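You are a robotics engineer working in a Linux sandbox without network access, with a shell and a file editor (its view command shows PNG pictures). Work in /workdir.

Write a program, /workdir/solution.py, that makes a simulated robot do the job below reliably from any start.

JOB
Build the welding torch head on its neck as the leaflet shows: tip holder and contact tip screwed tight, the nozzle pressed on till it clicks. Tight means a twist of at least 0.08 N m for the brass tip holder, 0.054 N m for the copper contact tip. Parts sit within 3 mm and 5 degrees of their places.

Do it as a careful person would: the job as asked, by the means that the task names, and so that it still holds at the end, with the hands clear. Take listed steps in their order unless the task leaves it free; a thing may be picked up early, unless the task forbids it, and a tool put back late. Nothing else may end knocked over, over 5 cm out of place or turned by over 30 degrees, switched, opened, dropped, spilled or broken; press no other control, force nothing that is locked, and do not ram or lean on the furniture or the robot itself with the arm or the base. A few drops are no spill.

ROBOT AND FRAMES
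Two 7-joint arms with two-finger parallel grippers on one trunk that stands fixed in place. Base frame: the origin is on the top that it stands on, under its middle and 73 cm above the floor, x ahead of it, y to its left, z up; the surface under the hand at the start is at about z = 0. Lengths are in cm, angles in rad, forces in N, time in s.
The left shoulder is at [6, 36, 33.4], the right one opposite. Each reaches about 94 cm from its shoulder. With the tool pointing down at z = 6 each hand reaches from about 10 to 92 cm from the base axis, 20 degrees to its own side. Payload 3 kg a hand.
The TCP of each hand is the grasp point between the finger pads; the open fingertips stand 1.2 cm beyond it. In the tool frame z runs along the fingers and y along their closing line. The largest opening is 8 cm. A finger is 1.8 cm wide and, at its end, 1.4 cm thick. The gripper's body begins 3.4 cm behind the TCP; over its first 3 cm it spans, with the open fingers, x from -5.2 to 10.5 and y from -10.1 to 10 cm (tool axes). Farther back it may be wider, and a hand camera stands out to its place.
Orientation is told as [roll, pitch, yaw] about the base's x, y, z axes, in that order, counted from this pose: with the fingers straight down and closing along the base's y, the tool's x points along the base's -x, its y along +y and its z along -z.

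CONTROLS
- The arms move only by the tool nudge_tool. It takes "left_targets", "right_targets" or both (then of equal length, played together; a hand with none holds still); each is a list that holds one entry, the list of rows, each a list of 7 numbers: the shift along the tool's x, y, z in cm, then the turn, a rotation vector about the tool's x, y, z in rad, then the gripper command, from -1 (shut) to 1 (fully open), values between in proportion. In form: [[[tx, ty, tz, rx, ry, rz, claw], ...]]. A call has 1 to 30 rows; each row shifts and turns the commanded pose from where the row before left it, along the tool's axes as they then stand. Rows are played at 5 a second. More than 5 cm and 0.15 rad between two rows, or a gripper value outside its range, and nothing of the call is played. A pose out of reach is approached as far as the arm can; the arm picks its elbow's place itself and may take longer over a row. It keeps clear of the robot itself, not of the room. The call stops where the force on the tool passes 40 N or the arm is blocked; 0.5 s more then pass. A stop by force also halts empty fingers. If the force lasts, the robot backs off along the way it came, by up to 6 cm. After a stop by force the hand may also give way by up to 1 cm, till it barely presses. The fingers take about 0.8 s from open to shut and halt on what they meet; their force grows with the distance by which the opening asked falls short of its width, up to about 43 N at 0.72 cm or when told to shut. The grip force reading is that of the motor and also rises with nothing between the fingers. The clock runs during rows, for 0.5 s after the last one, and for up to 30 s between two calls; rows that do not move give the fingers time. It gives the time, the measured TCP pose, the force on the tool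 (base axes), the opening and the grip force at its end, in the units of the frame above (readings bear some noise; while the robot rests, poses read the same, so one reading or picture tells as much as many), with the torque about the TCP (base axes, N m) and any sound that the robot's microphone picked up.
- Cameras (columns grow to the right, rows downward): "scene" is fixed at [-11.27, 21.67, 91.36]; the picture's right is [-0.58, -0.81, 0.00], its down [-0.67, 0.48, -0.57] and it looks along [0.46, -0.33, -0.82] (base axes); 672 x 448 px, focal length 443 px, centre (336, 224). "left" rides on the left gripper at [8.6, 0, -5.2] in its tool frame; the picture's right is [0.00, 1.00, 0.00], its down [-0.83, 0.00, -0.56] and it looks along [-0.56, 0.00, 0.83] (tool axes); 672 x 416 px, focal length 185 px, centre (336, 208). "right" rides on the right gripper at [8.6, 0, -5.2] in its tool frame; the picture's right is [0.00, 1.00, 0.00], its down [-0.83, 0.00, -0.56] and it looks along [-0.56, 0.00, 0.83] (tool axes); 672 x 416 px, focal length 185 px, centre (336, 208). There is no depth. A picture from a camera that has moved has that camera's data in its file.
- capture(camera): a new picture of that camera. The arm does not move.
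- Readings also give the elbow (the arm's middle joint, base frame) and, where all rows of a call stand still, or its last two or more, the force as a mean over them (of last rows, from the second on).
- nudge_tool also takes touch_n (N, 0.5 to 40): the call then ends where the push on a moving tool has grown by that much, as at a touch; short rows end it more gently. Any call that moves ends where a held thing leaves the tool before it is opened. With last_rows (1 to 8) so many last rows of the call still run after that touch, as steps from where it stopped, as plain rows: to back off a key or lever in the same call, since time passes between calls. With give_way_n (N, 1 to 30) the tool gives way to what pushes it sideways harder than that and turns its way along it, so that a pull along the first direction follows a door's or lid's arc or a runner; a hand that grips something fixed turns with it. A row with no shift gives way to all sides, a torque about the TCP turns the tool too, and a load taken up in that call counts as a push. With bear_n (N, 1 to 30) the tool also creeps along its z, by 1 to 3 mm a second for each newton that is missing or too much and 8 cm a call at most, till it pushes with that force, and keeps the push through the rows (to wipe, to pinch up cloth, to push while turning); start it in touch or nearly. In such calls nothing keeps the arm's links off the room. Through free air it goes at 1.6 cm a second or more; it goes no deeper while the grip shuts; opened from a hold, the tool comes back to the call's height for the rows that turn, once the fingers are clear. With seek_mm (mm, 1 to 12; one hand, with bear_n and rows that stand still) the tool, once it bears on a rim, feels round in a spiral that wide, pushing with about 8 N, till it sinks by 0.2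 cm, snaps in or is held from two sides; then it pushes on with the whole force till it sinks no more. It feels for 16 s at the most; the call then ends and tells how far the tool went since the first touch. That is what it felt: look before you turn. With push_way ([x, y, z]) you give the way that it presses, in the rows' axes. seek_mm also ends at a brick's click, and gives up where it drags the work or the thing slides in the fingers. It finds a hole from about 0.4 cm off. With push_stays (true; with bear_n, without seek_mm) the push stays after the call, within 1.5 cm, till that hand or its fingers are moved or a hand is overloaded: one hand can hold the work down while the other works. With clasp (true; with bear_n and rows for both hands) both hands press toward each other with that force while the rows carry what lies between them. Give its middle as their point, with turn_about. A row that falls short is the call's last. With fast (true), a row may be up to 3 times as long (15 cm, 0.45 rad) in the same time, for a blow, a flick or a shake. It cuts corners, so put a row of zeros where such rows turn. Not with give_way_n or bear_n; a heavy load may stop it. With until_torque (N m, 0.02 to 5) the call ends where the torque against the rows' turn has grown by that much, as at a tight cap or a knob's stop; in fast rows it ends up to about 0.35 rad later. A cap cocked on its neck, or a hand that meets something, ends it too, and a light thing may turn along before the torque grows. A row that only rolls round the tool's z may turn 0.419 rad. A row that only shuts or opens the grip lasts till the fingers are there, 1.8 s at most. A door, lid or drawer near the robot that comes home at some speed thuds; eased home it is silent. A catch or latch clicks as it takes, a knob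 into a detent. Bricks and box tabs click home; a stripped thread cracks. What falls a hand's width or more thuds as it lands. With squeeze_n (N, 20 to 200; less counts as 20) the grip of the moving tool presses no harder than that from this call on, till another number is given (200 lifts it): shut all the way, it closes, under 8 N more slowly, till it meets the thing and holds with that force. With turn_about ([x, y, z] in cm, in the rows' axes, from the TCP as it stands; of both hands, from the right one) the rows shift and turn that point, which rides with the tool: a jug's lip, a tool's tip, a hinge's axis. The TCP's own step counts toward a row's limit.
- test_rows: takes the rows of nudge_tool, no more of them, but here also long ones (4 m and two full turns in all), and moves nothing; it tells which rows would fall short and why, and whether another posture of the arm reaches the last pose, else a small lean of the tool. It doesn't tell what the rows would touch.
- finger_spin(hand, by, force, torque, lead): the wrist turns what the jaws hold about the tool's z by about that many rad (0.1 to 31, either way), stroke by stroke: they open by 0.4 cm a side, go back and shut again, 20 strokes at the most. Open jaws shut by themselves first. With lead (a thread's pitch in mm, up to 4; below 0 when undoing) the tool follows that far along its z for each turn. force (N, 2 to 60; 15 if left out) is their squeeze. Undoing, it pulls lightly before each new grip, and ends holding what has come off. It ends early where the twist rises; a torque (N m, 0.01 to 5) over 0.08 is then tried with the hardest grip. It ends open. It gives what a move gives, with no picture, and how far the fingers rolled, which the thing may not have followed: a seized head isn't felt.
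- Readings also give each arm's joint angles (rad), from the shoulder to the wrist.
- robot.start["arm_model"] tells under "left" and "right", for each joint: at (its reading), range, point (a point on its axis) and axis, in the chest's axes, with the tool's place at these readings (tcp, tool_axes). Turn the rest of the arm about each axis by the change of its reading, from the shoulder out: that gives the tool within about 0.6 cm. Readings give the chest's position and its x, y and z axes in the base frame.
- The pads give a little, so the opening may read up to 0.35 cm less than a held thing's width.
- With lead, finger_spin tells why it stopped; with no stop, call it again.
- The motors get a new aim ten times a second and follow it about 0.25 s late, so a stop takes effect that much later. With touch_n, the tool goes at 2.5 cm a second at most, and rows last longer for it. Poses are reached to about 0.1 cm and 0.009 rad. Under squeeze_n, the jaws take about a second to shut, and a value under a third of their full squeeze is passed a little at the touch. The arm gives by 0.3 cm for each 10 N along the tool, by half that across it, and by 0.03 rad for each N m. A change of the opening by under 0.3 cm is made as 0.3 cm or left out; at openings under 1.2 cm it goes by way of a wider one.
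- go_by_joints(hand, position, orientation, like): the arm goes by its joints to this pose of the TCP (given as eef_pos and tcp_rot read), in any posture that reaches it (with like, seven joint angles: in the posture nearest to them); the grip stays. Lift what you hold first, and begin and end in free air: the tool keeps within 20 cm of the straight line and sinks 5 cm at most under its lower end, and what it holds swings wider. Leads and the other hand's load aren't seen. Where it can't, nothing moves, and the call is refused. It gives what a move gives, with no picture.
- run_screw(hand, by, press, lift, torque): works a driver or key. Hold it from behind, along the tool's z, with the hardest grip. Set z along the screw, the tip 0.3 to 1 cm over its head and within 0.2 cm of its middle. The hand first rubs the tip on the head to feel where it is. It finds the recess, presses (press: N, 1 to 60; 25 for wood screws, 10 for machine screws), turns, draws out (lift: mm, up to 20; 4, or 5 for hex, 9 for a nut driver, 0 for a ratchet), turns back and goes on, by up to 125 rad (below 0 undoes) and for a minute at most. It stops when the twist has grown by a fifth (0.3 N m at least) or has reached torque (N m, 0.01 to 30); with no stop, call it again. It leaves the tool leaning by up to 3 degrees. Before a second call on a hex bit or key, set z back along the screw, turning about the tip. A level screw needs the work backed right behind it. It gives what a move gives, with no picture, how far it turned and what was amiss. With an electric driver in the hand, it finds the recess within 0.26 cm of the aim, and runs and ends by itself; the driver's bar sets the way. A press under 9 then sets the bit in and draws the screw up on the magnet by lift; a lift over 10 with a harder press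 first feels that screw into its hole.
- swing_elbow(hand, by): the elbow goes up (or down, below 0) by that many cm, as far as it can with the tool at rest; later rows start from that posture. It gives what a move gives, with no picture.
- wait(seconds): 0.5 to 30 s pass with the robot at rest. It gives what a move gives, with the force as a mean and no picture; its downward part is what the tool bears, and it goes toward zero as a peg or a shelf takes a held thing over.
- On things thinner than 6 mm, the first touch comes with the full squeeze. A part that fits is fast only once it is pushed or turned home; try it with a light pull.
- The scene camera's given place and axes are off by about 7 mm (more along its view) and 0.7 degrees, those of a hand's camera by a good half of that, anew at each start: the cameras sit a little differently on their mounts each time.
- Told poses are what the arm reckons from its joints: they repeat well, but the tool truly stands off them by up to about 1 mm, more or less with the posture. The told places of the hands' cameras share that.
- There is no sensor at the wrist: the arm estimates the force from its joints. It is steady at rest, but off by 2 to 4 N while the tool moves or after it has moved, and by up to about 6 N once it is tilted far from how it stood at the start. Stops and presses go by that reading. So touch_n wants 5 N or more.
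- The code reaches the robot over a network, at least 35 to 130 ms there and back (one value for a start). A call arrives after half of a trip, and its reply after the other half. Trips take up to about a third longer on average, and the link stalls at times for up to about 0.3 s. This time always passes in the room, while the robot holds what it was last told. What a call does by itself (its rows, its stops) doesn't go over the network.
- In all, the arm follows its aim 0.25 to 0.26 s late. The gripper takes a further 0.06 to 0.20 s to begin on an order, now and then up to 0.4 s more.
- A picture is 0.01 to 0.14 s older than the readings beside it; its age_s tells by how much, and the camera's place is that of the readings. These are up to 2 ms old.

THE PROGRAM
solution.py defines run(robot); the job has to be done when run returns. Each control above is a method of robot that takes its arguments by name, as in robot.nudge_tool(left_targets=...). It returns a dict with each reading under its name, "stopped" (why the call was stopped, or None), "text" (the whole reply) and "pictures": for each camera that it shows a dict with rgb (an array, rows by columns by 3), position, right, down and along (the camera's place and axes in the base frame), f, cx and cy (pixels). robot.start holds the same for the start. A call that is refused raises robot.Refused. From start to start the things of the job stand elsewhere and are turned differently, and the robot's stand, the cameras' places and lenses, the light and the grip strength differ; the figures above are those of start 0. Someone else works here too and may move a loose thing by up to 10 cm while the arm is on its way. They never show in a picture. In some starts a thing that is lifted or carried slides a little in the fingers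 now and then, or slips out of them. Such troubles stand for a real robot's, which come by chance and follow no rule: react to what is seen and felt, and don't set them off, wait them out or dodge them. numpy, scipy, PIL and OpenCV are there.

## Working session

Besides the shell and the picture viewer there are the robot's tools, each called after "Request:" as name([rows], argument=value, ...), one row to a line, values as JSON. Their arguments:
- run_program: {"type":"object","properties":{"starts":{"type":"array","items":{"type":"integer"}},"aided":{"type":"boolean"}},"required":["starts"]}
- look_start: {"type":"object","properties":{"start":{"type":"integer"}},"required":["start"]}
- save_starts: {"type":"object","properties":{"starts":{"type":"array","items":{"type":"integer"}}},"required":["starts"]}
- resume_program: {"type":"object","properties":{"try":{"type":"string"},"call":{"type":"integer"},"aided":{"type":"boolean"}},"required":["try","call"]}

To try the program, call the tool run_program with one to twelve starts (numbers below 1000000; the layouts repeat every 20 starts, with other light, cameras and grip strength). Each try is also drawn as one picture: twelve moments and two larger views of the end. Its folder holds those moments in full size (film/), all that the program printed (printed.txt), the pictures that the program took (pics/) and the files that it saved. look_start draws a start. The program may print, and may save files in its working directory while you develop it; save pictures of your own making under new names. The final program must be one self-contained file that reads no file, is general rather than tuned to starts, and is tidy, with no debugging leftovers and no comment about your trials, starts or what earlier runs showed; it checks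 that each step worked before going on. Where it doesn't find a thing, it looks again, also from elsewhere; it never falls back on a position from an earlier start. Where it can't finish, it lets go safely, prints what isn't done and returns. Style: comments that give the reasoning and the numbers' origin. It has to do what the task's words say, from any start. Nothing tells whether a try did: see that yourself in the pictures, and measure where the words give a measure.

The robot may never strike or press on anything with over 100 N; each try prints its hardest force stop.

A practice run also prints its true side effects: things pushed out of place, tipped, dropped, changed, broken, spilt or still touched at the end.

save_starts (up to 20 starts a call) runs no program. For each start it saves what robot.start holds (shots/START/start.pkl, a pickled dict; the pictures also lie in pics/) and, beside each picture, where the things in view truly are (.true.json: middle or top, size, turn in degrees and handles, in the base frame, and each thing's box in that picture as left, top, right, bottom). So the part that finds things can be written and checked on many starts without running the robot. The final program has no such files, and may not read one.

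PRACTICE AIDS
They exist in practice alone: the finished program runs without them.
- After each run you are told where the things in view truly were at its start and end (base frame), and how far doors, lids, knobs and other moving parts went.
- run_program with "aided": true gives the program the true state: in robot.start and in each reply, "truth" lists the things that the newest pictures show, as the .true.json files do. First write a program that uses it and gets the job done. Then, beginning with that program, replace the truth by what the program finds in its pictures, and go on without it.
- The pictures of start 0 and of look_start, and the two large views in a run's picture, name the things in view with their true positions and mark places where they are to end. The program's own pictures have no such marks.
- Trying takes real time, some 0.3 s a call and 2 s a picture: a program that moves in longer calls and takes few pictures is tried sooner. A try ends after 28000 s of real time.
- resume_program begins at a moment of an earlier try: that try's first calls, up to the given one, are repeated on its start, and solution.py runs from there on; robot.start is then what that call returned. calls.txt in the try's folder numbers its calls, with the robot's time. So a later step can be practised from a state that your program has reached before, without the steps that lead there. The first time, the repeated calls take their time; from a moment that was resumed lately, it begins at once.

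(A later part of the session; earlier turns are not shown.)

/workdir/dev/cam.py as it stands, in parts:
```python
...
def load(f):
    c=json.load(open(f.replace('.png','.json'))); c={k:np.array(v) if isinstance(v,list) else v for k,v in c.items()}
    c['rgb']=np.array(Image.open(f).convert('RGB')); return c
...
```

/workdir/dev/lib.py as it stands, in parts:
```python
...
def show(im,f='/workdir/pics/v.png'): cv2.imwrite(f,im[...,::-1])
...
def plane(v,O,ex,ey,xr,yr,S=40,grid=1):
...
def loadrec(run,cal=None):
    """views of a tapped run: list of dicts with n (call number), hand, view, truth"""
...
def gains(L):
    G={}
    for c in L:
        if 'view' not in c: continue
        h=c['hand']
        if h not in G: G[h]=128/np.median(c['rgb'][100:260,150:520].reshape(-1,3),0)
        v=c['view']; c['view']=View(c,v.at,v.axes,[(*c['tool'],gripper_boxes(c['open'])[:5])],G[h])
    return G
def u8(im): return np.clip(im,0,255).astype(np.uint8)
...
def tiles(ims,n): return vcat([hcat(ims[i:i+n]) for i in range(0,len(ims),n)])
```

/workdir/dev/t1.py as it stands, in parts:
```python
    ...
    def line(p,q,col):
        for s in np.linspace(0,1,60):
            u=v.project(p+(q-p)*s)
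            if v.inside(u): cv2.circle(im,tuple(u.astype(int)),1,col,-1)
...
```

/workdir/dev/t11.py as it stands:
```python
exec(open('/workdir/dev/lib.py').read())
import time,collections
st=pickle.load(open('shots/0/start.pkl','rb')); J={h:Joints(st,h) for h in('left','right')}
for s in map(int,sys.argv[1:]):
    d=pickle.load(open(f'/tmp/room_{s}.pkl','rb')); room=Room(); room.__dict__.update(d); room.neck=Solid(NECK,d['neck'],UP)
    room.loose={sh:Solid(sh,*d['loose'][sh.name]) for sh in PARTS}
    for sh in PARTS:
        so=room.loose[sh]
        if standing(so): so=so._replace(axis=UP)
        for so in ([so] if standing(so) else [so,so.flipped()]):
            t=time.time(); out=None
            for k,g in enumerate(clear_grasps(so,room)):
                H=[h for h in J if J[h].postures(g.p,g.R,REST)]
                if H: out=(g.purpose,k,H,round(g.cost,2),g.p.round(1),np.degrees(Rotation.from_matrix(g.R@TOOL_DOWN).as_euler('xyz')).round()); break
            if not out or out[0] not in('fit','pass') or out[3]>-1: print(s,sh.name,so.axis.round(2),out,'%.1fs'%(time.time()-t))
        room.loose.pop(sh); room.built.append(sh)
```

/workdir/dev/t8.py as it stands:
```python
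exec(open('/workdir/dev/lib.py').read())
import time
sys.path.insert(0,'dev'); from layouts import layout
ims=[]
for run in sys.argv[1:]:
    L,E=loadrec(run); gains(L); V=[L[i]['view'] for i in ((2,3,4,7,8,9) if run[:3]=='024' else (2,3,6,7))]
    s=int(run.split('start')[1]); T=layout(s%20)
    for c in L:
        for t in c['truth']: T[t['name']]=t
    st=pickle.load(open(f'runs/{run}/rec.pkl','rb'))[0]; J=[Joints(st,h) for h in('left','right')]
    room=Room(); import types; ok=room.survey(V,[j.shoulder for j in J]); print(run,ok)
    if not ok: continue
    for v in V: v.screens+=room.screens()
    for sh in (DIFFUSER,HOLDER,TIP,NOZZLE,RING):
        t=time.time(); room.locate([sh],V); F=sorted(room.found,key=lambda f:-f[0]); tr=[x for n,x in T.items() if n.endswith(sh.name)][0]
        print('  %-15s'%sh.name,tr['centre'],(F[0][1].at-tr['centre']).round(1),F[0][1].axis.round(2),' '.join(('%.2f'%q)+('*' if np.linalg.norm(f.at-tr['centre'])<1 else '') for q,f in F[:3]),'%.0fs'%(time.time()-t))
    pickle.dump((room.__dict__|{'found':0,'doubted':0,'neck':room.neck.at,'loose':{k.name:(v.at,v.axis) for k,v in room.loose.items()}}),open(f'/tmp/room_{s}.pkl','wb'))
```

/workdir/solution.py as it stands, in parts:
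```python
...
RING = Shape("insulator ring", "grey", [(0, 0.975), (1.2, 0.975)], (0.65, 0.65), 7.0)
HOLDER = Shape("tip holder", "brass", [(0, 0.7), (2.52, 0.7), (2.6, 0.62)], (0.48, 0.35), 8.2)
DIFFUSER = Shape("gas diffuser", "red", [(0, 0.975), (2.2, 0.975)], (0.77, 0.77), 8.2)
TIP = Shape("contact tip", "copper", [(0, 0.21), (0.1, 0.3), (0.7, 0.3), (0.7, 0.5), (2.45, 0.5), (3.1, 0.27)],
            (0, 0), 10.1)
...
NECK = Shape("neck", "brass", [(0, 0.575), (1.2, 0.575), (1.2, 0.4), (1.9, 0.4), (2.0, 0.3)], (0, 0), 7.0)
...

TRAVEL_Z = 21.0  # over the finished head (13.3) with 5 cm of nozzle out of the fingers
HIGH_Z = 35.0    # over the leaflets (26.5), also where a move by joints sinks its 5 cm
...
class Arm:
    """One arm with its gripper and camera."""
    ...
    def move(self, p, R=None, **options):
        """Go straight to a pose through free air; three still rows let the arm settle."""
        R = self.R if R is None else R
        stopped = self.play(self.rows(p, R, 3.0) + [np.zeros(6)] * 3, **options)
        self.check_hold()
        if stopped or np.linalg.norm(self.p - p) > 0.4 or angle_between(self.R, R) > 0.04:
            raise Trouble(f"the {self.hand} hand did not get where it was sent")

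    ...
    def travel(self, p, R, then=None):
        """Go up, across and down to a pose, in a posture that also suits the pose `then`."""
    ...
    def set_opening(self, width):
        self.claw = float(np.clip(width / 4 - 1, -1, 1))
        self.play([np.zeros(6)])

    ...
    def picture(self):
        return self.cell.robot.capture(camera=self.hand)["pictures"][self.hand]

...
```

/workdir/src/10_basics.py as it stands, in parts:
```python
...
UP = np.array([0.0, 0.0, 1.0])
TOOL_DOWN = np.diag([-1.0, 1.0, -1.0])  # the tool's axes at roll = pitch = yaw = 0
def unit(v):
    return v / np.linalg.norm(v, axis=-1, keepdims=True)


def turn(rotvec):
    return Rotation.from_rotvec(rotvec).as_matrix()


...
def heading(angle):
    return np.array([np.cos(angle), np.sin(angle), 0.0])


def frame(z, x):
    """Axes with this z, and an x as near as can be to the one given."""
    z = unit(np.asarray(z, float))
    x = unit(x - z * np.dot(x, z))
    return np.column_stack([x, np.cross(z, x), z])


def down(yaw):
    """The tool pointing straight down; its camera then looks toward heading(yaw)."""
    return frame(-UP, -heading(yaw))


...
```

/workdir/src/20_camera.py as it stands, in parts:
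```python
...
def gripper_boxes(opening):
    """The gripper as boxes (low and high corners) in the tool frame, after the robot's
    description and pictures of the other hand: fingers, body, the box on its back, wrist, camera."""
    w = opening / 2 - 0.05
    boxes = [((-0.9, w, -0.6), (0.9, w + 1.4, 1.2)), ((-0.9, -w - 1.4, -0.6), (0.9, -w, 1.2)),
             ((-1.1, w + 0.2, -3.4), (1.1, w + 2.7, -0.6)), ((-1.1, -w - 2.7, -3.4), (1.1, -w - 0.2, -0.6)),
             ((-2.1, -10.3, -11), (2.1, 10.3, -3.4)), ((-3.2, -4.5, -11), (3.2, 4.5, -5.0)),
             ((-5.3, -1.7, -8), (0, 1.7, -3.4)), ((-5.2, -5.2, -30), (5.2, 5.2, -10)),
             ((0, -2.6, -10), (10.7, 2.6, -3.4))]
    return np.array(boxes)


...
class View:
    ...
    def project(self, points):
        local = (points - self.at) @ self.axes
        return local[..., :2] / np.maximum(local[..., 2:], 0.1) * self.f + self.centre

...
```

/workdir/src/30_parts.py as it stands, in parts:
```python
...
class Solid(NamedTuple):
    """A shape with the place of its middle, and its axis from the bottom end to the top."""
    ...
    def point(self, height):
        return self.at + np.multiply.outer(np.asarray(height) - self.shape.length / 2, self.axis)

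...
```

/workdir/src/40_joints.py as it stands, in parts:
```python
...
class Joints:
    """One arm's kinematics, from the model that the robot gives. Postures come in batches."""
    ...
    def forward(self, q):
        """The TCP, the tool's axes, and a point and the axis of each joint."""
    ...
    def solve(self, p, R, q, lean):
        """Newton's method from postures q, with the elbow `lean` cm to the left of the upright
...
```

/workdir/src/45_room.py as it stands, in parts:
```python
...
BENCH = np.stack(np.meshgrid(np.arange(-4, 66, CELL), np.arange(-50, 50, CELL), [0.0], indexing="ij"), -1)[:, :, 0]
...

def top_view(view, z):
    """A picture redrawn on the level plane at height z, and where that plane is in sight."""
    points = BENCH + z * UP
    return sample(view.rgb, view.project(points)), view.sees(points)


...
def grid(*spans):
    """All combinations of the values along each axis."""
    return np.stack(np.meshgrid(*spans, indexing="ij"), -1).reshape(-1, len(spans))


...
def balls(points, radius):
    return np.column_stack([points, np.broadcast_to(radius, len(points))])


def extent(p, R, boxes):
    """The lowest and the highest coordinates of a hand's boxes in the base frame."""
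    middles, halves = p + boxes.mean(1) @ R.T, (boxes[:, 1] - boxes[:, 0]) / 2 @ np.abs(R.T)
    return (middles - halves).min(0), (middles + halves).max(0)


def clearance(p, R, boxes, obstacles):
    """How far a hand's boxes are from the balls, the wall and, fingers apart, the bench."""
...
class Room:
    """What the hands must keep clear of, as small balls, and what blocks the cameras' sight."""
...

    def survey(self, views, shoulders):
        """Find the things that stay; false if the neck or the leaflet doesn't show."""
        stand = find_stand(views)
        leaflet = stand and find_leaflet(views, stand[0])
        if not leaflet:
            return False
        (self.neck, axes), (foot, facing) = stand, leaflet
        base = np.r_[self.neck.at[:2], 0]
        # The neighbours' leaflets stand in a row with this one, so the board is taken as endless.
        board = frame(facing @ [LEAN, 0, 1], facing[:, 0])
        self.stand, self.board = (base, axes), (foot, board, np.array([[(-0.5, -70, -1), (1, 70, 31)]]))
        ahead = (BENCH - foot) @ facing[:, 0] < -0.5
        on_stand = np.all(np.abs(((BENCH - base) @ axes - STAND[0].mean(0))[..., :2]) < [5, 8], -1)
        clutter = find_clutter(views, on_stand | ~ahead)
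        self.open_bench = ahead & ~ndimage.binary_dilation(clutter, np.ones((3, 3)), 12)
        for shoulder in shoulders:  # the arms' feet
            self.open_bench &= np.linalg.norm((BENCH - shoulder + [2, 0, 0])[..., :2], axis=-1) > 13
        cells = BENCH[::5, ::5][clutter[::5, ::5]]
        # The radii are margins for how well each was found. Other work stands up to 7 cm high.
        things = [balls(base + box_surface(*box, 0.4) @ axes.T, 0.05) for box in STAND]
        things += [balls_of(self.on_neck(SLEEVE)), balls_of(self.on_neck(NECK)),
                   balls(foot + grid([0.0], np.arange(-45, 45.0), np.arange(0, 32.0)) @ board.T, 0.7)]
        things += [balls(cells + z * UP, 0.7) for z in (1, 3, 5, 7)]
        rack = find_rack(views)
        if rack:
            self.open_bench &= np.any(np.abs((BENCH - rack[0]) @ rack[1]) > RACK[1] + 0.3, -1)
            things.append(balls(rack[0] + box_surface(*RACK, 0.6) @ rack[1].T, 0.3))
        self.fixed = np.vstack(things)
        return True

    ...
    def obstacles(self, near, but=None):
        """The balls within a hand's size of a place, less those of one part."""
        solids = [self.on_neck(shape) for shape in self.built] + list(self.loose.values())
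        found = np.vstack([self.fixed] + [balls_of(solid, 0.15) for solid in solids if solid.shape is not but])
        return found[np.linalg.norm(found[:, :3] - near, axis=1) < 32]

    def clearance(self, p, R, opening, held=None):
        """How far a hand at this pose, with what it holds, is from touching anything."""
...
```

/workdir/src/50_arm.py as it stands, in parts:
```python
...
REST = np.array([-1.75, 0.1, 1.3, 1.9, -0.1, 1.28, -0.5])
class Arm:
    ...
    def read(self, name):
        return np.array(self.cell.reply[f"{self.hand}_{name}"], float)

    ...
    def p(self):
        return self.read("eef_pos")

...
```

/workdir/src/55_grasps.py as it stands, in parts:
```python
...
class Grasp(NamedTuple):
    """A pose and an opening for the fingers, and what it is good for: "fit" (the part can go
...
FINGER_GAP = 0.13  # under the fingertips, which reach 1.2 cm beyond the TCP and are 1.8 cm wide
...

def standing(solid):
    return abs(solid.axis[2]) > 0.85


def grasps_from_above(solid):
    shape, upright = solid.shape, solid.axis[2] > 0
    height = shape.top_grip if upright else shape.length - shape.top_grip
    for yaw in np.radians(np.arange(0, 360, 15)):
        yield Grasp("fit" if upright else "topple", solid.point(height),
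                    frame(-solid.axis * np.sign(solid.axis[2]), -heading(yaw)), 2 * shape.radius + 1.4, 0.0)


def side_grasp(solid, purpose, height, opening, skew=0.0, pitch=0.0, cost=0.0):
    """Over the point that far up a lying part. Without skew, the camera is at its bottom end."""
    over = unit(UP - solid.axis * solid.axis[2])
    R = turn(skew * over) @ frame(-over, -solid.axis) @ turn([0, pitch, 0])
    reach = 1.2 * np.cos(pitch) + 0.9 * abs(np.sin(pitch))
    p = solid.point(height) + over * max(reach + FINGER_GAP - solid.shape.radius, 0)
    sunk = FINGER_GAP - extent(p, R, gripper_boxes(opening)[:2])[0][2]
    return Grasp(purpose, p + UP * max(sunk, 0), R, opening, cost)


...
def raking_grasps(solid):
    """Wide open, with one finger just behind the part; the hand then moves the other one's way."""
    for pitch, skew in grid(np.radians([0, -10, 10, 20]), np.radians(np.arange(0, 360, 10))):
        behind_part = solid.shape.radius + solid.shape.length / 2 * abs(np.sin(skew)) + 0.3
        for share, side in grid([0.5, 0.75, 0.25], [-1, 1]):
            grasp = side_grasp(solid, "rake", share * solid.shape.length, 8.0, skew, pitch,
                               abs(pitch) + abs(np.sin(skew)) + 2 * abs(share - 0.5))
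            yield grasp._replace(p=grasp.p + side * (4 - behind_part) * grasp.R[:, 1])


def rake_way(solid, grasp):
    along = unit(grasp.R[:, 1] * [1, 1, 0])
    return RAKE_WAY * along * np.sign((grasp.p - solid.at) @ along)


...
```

```bash
cd /workdir; cat > dev/t15.py <<'E'
exec(open('/workdir/dev/lib.py').read())
S=[pickle.load(open(f'shots/{s}/start.pkl','rb')) for s in range(20)]
TUCK=np.array([-0.5,-0.5,0,2.35,0,1.28,-0.5])
for st in S[:6]+S[19:]:
    o=''
    for h in('left','right'):
        J=Joints(st,h); p=np.array(st[h+'_eef_pos']); q=np.array(st[h+'_joint angles'])
        p2=np.r_[min(p[0],42),p[1],35]; Q,ok=J.solve(p2,down(0),q[None],None)
        for a,b in((Q[0],TUCK),(TUCK,REST)):
            P,R,_,_=J.forward(a+np.linspace(0,1,17)[:,None]*(b-a))
            ex=[extent(a,b,gripper_boxes(8)) for a,b in zip(P,R)]
            o+=f' {P[-1].round(0)} maxx {max(e[1][0] for e in ex):.0f} minz {P[:,2].min():.0f} |'
    print(o)
E
python3 dev/t15.py
```

```text
 [41. 55. 42.] maxx 55 minz 35 | [55. 62. 38.] maxx 63 minz 36 | [ 41. -55.  42.] maxx 47 minz 35 | [ 55. -62.  38.] maxx 63 minz 36 |
 [41. 55. 42.] maxx 51 minz 35 | [55. 62. 38.] maxx 63 minz 36 | [ 41. -55.  42.] maxx 52 minz 35 | [ 55. -62.  38.] maxx 63 minz 36 |
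 [41. 55. 42.] maxx 50 minz 35 | [55. 62. 38.] maxx 63 minz 36 | [ 41. -55.  42.] maxx 50 minz 35 | [ 55. -62.  38.] maxx 63 minz 36 |
 [41. 55. 42.] maxx 50 minz 35 | [55. 62. 38.] maxx 63 minz 36 | [ 41. -55.  42.] maxx 53 minz 35 | [ 55. -62.  38.] maxx 63 minz 36 |
 [41. 55. 42.] maxx 49 minz 35 | [55. 62. 38.] maxx 63 minz 36 | [ 41. -55.  42.] maxx 55 minz 35 | [ 55. -62.  38.] maxx 63 minz 36 |
 [41. 55. 42.] maxx 47 minz 35 | [55. 62. 38.] maxx 63 minz 36 | [ 41. -55.  42.] maxx 61 minz 32 | [ 55. -62.  38.] maxx 63 minz 36 |
 [41. 55. 42.] maxx 48 minz 35 | [55. 62. 38.] maxx 63 minz 36 | [ 41. -55.  42.] maxx 59 minz 35 | [ 55. -62.  38.] maxx 63 minz 36 |
```

```bash
cd /workdir; python3 - <<'E'
import re
def sub(f,a,b):
    s=open(f).read(); assert s.count(a)==1,(f,a,s.count(a)); open(f,'w').write(s.replace(a,b))
sub('src/20_camera.py','''((-2.1, -10.3, -11), (2.1, 10.3, -3.4)), ((-3.2, -4.5, -11), (3.2, 4.5, -5.0)),
''','''((-2.1, -10.3, -11), (2.1, 10.3, -3.4)), ((-2.7, -4.5, -11), (2.7, 4.5, -5.0)),
''')
sub('src/45_room.py','''        for shoulder in shoulders:  # the arms' feet
            self.open_bench &= np.linalg.norm((BENCH - shoulder + [2, 0, 0])[..., :2], axis=-1) > 13
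''','''        for x, y, _, radius in ROBOT[ROBOT[:, 2] == 0]:
            self.open_bench &= np.hypot(BENCH[..., 0] - x, BENCH[..., 1] - y) > radius + 1.5
''')
sub('src/45_room.py','''things += [balls(cells + z * UP, 0.7) for z in (1, 3, 5, 7)]''','''things += [balls(cells + z * UP, 0.7) for z in (1, 3, 5, 7)] + [ROBOT]''')
sub('src/45_room.py','def survey(self, views, shoulders):','def survey(self, views):')
sub('src/45_room.py','''

def top_view(''','''# The robot's own fixed parts as balls (x, y, z, radius): the arms' feet, and the mast between
# them with its foot and bracket.
ROBOT = np.array([(5, y, z, 10) for y in (-36, 36) for z in range(0, 45, 4)] + [(1, 0, z, 3) for z in range(10, 60, 2)]
                 + [(0, 0, 0, 5.5), (0, 0, 3, 5.5), (0, 0, 6, 5.5), (5, 0, 9, 3.8)], float)


def top_view(''')
sub('src/55_grasps.py',open('src/55_grasps.py').read().split('def grasps_from_above')[1].split('def side_grasp')[0],'''(solid):
    """A standing part by its upper end; in a tight place with the hand leaning, or higher up."""
    shape, upright = solid.shape, solid.axis[2] > 0
    height, up = (shape.top_grip, solid.axis) if upright else (shape.length - shape.top_grip, -solid.axis)
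    for pitch, higher, yaw in grid(np.radians([0, 10, -10, 20, -20, 30]), [0, 0.4], np.radians(np.arange(0, 360, 15))):
        R = frame(-up, -heading(yaw)) @ turn([0, pitch, 0])
        # The pads' lower ends, 0.7 cm beyond the TCP, stay on the part's axis.
        p = solid.point(height) - 0.7 * (up + R[:, 2]) + higher * up
        yield off_bench(Grasp("fit" if upright else "topple", p, R, 2 * shape.radius + 1.4, 4 * abs(pitch) + 2 * higher))


''')
sub('src/55_grasps.py','''    sunk = FINGER_GAP - extent(p, R, gripper_boxes(opening)[:2])[0][2]
    return Grasp(purpose, p + UP * max(sunk, 0), R, opening, cost)
''','''    return off_bench(Grasp(purpose, p, R, opening, cost))
''')
sub('src/55_grasps.py','''def grasps_from_above''','''def off_bench(grasp):
    sunk = FINGER_GAP - extent(grasp.p, grasp.R, gripper_boxes(grasp.opening)[:2])[0][2]
    return grasp._replace(p=grasp.p + UP * max(sunk, 0))


def grasps_from_above''')
sub('src/55_grasps.py','grid([0.5, 0.75, 0.25], [-1, 1])','grid([0.5, 0.75, 0.25, 0.95, 0.05], [-1, 1])')
sub('dev/t8.py','room.survey(V,[j.shoulder for j in J])','room.survey(V)')
E
python3 dev/t11.py 49 52 72 2>&1 | cut -c1-220; python3 - <<'E'
import pickle,numpy as np
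np.set_printoptions(precision=2,suppress=True)
for s in (52,72):
    d=pickle.load(open(f'/tmp/room_{s}.pkl','rb')); print(d['neck'],d['stand'],d['board'][:2],d['loose']['contact tip'])
E
```

```text
49 insulator ring [0. 0. 1.] ('fit', 0, ['left', 'right'], np.float64(0.54), array([38. , -5.7,  1.6]), array([  0.,  10., -15.])) 0.7s
49 tip holder [ 0.97  0.2  -0.14] ('shift', 0, ['left', 'right'], np.float64(-0.38), array([ 35.7, -15.8,   1.6]), array([-2., 18., -1.])) 1.2s
49 tip holder [-0.97 -0.2   0.14] ('shift', 0, ['left', 'right'], np.float64(-0.38), array([ 35.7, -15.8,   1.6]), array([-2., 18., -1.])) 1.3s
49 gas diffuser [0. 0. 1.] ('fit', 0, ['left', 'right'], np.float64(-0.43), array([ 30.3, -15.5,   2. ]), array([  0., -10.,  90.])) 0.8s
49 contact tip [-0.97  0.08 -0.22] ('shift', 0, ['left', 'right'], np.float64(-0.04), array([ 26.4, -11. ,   1.5]), array([  0., -13.,  -5.])) 0.9s
49 contact tip [ 0.97 -0.08  0.22] ('pass', 0, ['left', 'right'], np.float64(-0.6), array([ 26.6, -11. ,   1.5]), array([  0., -13.,  -5.])) 0.0s
52 tip holder [-0.78 -0.63  0.  ] ('shift', 0, ['left', 'right'], np.float64(-0.74), array([23.6,  6.6,  1.3]), array([ -0.,   0., -51.])) 0.8s
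52 tip holder [ 0.78  0.63 -0.  ] ('shift', 0, ['left', 'right'], np.float64(-0.74), array([23.6,  6.6,  1.3]), array([ -0.,   0., -51.])) 0.8s
52 gas diffuser [0. 0. 1.] ('fit', 0, ['left', 'right'], np.float64(-0.48), array([ 32.2, -10.5,   2.1]), array([  0., -10.,  60.])) 0.8s
52 contact tip [ 0.96  0.29 -0.01] None 3.6s
52 contact tip [-0.96 -0.29  0.01] None 3.4s
72 tip holder [0.77 0.63 0.02] ('shift', 0, ['left', 'right'], np.float64(-0.67), array([23.5,  6.5,  1.6]), array([  1.,   0., -51.])) 0.6s
72 tip holder [-0.77 -0.63 -0.02] ('shift', 0, ['left', 'right'], np.float64(-0.67), array([23.5,  6.5,  1.6]), array([  1.,   0., -51.])) 0.6s
72 gas diffuser [0. 0. 1.] ('fit', 0, ['left', 'right'], np.float64(-0.44), array([ 32.2, -10.6,   2.1]), array([  0., -10.,  75.])) 0.5s
72 contact tip [ 0.95  0.32 -0.04] None 3.3s
72 contact tip [-0.95 -0.32  0.04] None 3.4s
[31.99 -2.96  8.  ] (array([31.99, -2.96,  0.  ]), array([[1., 0., 0.],
       [0., 1., 0.],
       [0., 0., 1.]])) (array([42.24, -2.96,  0.  ]), array([[ 0.86,  0.1 ,  0.5 ],
       [-0.09,  0.99, -0.05],
       [-0.5 ,  0.  ,  0.87]])) (array([35.28, -3.17,  1.2 ]), array([ 0.96,  0.29, -0.01]))
[31.9  -2.98  8.  ] (array([31.9 , -2.98,  0.  ]), array([[1., 0., 0.],
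       [0., 1., 0.],
       [0., 0., 1.]])) (array([42.15, -2.98,  0.  ]), array([[ 0.86,  0.1 ,  0.5 ],
       [-0.09,  0.99, -0.05],
       [-0.5 ,  0.  ,  0.87]])) (array([34.92, -3.28,  1.26]), array([ 0.95,  0.32, -0.04]))
```

```bash
cd /workdir; cat > dev/t16.py <<'E'
exec(open('/workdir/dev/lib.py').read())
d=pickle.load(open(f'/tmp/room_52.pkl','rb')); room=Room(); room.__dict__.update(d); room.neck=Solid(NECK,d['neck'],UP)
room.loose={}; room.built=[RING,HOLDER,DIFFUSER]
so=Solid(TIP,np.array([35.1,-3.2,1.2]),unit(np.array([.95,.3,0])))
ob=room.obstacles(so.at)
out=[]
for pitch,skew,share,side,back in grid(np.radians([-15,-10,-5,0,5,10,15]),np.radians(np.arange(0,360,7.5)),[0.5,0.75,0.95,1.1],[-1,1],[0]):
    behind_part=so.shape.radius+so.shape.length/2*abs(np.sin(skew))*0.5+0.3
    g=side_grasp(so,'rake',share*3.1,8.0,skew,pitch); g=g._replace(p=g.p+side*(4-behind_part)*g.R[:,1])
    c=clearance(g.p,g.R,gripper_boxes(8),ob)
    if c>-0.04:
        w=rake_way(so,g); cs=[clearance(g.p+w*t,g.R,gripper_boxes(8),ob) for t in np.linspace(0,1,8)]
        out.append((c,np.degrees(pitch),np.degrees(skew),share,side,g.p.round(1),w.round(1),np.round(cs,2)))
for o in sorted(out,key=lambda o:-o[0])[:12]: print(*o)
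E
python3 dev/t16.py
```

```text
0.44399129034043844 14.999999999999998 330.0 1.1 1.0 [37.5  0.1  2.2] [1.5 6.8 0. ] [ 0.44  0.39  0.3   0.22  0.15  0.09  0.01 -0.09]
0.34590648636200966 10.0 330.0 1.1 1.0 [37.5  0.1  2.2] [1.5 6.8 0. ] [0.35 0.39 0.44 0.57 0.54 0.43 0.32 0.21]
0.28833434052707535 10.0 322.5 1.1 1.0 [37.8 -0.1  2.2] [2.4 6.6 0. ] [ 0.29  0.34  0.15 -0.07 -0.27 -0.41 -0.47 -0.7 ]
0.25318380304250604 10.0 0.0 0.95 -1.0 [37.4 -5.8  2.2] [ 2.1 -6.7 -0. ] [ 0.25 -0.03 -0.31 -0.7  -0.7  -0.7  -0.7  -0.7 ]
0.24652352969284133 10.0 330.0 0.95 1.0 [37.  -0.   2.2] [1.5 6.8 0. ] [0.25 0.31 0.35 0.38 0.45 0.55 0.71 0.6 ]
0.24652352969284133 14.999999999999998 330.0 0.95 1.0 [37.  -0.   2.2] [1.5 6.8 0. ] [0.25 0.38 0.45 0.5  0.44 0.35 0.27 0.19]
0.23093874074205367 14.999999999999998 322.5 0.95 1.0 [37.4 -0.2  2.2] [2.4 6.6 0. ] [ 0.23  0.31  0.14 -0.02 -0.26 -0.49 -0.7  -0.7 ]
0.2238968506308146 5.0 330.0 1.1 1.0 [37.5  0.1  2.1] [1.5 6.8 0. ] [0.22 0.26 0.36 0.54 0.73 0.8  0.7  0.61]
0.21694066442728932 14.999999999999998 322.5 1.1 1.0 [37.8 -0.1  2.2] [2.4 6.6 0. ] [ 0.22  0.07 -0.15 -0.38 -0.61 -0.7  -0.7  -0.7 ]
0.19500081959129162 5.0 322.5 1.1 1.0 [37.8 -0.1  2.1] [2.4 6.6 0. ] [ 0.2   0.23  0.32  0.35  0.2   0.07 -0.15 -0.39]
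0.18879907503390908 5.0 330.0 0.95 1.0 [37.  -0.   2.1] [1.5 6.8 0. ] [0.19 0.2  0.23 0.24 0.38 0.52 0.73 0.92]
0.17987343281250356 5.0 0.0 1.1 -1.0 [37.8 -5.7  2.1] [ 2.1 -6.7 -0. ] [ 0.18 -0.11 -0.46 -0.57 -0.7  -0.7  -0.7  -0.7 ]
```

Request:
look_start(start=12)

```text
t: 0.0
left_eef_pos: [57.97, 25.41, 35.29]
left_tcp_rot: [0.0, 0.0, 0.0]
left_wrist_force: [0.0, 0.0, 0.0]
left_ft_torque: [0.0, 0.0, 0.0]
left_opening: 8.0
left_finger_force: 0.1
left_joint angles: [0.087, -0.066, 0.112, 2.093, 0.009, 1.115, 0.195]
left_elbow: [12.0, 34.61, 65.49]
right_eef_pos: [63.21, -21.45, 37.51]
right_tcp_rot: [0.0, 0.0, 0.0]
right_wrist_force: [0.0, 0.0, 0.0]
right_ft_torque: [0.0, 0.0, 0.0]
right_opening: 8.0
right_finger_force: 0.0
right_joint angles: [0.169, 0.103, 0.082, 1.829, -0.009, 1.211, 0.255]
right_elbow: [17.1, -33.41, 63.99]
chest position: [0.01, 0.0, 33.39]
chest axes: [[1.0, 0.0, 0.0], [0.0, 1.0, 0.0], [0.0, 0.0, 1.0]]
pictures: runs/025_start12/pics/000_scene.png, runs/025_start12/pics/000_right.png, runs/025_start12/pics/000_left.png
```

```bash
cd /workdir; cat > dev/s2.py <<'E'
class NoRoom:
    def clearance(s,p,R,o,h): return 10
class Cell: pass
def run(robot):
    c=Cell(); c.robot=robot; c.reply=robot.start; c.room=NoRoom()
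    l,r=arms=[Arm(c,h) for h in ('left','right')]
    for a in arms: a.move(np.r_[42,a.side*40,35])
    R=frame([-0.56,0,-0.83],np.array([-1.,0,0]))
    l.travel(np.array([24,-10,30.]),R)
    for w in (1.2,4,8): l.set_opening(w); l.picture()
    l.move(np.array([41,4,30.]),R); l.picture()
    l.travel(np.array([36,11,27.]),frame([0,-1,-1],np.array([0,1,-1.])))
    for yaw in (0,np.pi/2,np.pi,-np.pi/2):
        r.travel(np.array([36,-5,21.]),down(yaw)); l.picture()
    r.travel(np.array([36,-5,28.]),down(0)); l.picture()
    r.set_opening(2); r.travel(np.array([36,-5,28.]),down(np.pi/2)); l.picture()
    r.travel(np.array([36,-2,26.]),frame([0,1,-1],np.array([0,-1,-1.]))); l.picture()
E
cat src/[12345]0*.py dev/s2.py dev/tap.py | sed 's/^TRAVEL_Z = 21.0/TRAVEL_Z = 21.0/' > solution.py; python3 -c "import ast;ast.parse(open('solution.py').read())"
```

```text
(no output)
```

Request:
run_program(starts=[10], aided=true)

```text
start 10: the program ran to its end; ended at 59 s after 36 calls; force stops 0; side effects: none; picture: runs/026_start10/film.png
truly, at the start (base frame, cm): insulator ring middle [34.7, 23.9, 0.6], turned 117.0 degrees; gas diffuser middle [25.8, -3.8, 1.1], turned -11.0 degrees; brass tip holder middle [24.4, 22.4, 0.7], turned -123.0 degrees; copper contact tip middle [40.7, 1.9, 0.5], turned -86.0 degrees; gas nozzle middle [13.8, 19.3, 1.2], turned 30.0 degrees; torch head leaflet middle [57.8, 14.4, 13.3], turned -99.0 degrees; striped capacitor middle [42.0, -16.5, 3.5], turned -90.0 degrees; striped capacitor middle [35.0, -16.5, 3.5], turned 0.0 degrees; board relay middle [42.5, -22.9, 2.1], turned 0.0 degrees; pink parts pad middle [35.0, -19.5, 0.6], turned -90.0 degrees; board relay middle [35.5, -22.9, 2.1], turned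 0.0 degrees; striped capacitor middle [28.0, -16.5, 3.5], turned 180.0 degrees
truly, at the end (base frame, cm): insulator ring middle [34.7, 23.9, 0.6], turned 117.0 degrees; gas diffuser middle [25.8, -3.8, 1.1], turned -11.0 degrees; brass tip holder middle [24.4, 22.4, 0.7], turned -123.0 degrees; copper contact tip middle [40.7, 1.9, 0.5], turned -86.0 degrees; gas nozzle middle [13.8, 19.3, 1.2], turned 30.0 degrees; striped capacitor middle [35.0, -16.5, 3.5], turned 0.0 degrees; striped capacitor middle [42.0, -16.5, 3.5], turned -90.0 degrees; striped capacitor middle [28.0, -16.5, 3.5], turned 180.0 degrees; contact tip rack middle [26.0, 5.5, 0.6], turned -90.0 degrees; torch head leaflet middle [57.8, 14.4, 13.3], turned -99.0 degrees; pink parts pad middle [35.0, -19.5, 0.6], turned -90.0 degrees; board relay middle [35.5, -22.9, 2.1], turned 0.0 degrees; ring choke middle [28.0, -22.9, 2.6], turned 0.0 degrees
```

```bash
cd /workdir; cat > dev/t17.py <<'E'
exec(open('/workdir/dev/lib.py').read())
L,E=loadrec('026_start10'); gains(L); st,rec=pickle.load(open('runs/026_start10/rec.pkl','rb'))
ims=[]
for c in L[4:10]:
    r=[x[2] for x in rec[:c['n']] if x[0]!='capture' and not isinstance(x[2],tuple)][-1]
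    p=np.array(r['right_eef_pos']); R=Rotation.from_euler('xyz',r['right_tcp_rot']).as_matrix()@TOOL_DOWN
    v=c['view']; S=2.2; im=cv2.resize(u8(v.rgb*0.8),None,fx=S,fy=S,interpolation=cv2.INTER_CUBIC)
    for b in gripper_boxes(r['right_opening']):
        C=grid(*b.T); U=v.project(p+C@R.T)*S
        for i in range(8):
            for j in range(i):
                if np.sum(C[i]!=C[j])==1: cv2.line(im,tuple(U[i].astype(int)),tuple(U[j].astype(int)),(0,255,0),1,cv2.LINE_AA)
    ims.append(im[::-1,::-1][60:700,420:1060].copy())
show(tiles(ims,3))
E
python3 dev/t17.py
```

```text
(no output)
```

View /workdir/pics/v.png

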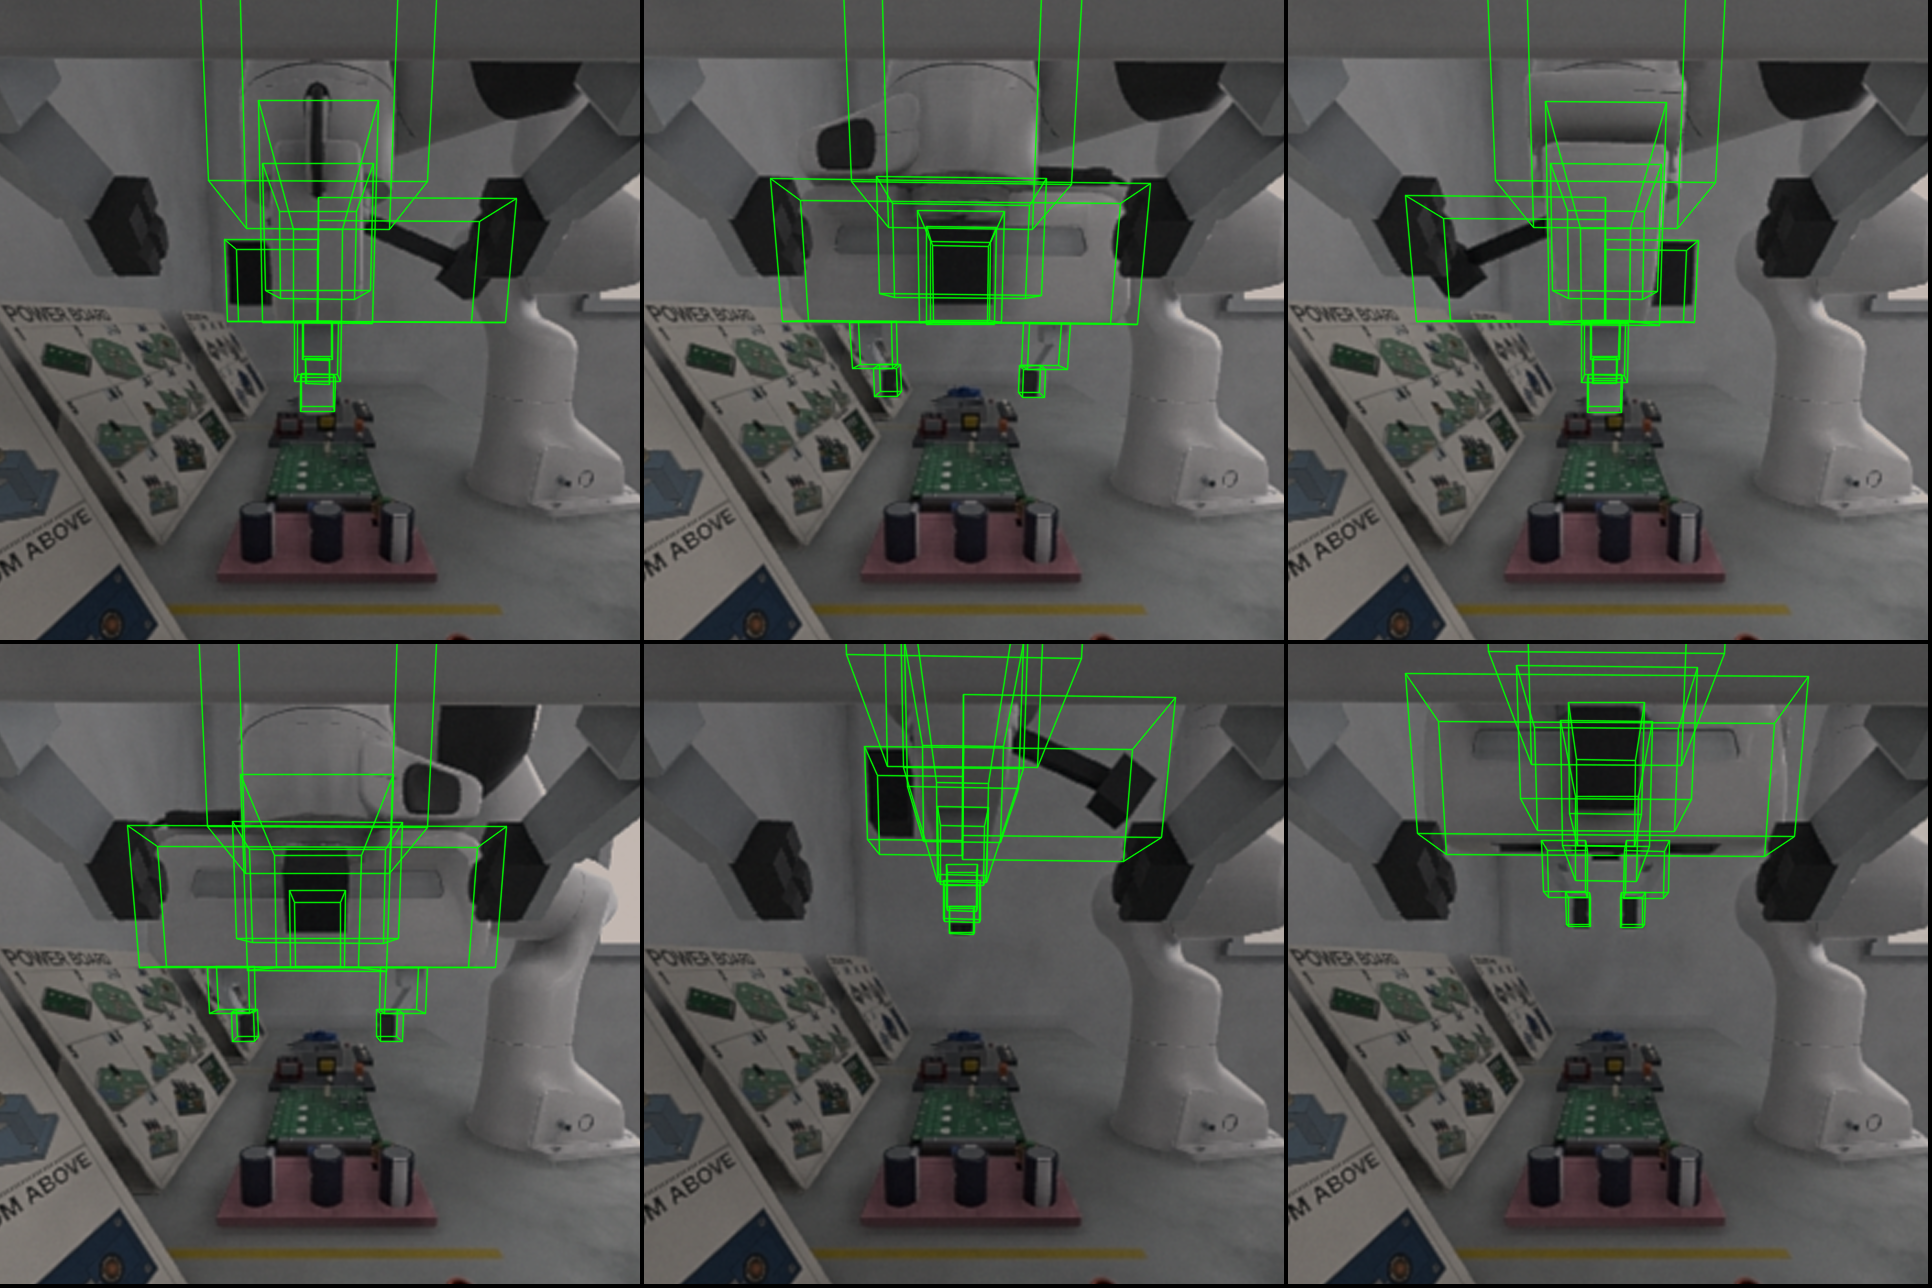

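```bash
cd /workdir; cat > dev/t17.py <<'E'
exec(open('/workdir/dev/lib.py').read())
L,E=loadrec('026_start10'); gains(L); st,rec=pickle.load(open('runs/026_start10/rec.pkl','rb'))
ims=[]
for k,(O,ex) in ((4,((0,0,0),0)),(8,((0,0,0),0)),(5,((-5.2,0,0),1)),(7,((9,0,0),1)),(9,((-5.2,0,0),1)),(10,((0,0,0),1))):
    c=L[k]
    r=[x[2] for x in rec[:c['n']] if x[0]!='capture' and not isinstance(x[2],tuple)][-1]
    p=np.array(r['right_eef_pos']); R=Rotation.from_euler('xyz',r['right_tcp_rot']).as_matrix()@TOOL_DOWN
    v=c['view']; print(k,((v.at-p)@R).round(1))
    im=plane(v,p+R@O,R[:,ex],R[:,2] if k!=10 else R[:,0],(-8,12) if ex==0 else(-10,10),(-14,2) if k!=10 else (-6,10),S=32)
    ims.append(u8(255*(np.clip(im,0,255)/255)**0.6))
show(tiles(ims,3))
E
python3 dev/t17.py
```

```text
4 [-0.  26.1 -3.5]
8 [-0.  26.1  3.3]
5 [-26.1  -0.1  -3.8]
7 [26.1 -0.  -3.7]
9 [-26.1   0.1   3.4]
10 [-15.5  -0.1  17.1]
```

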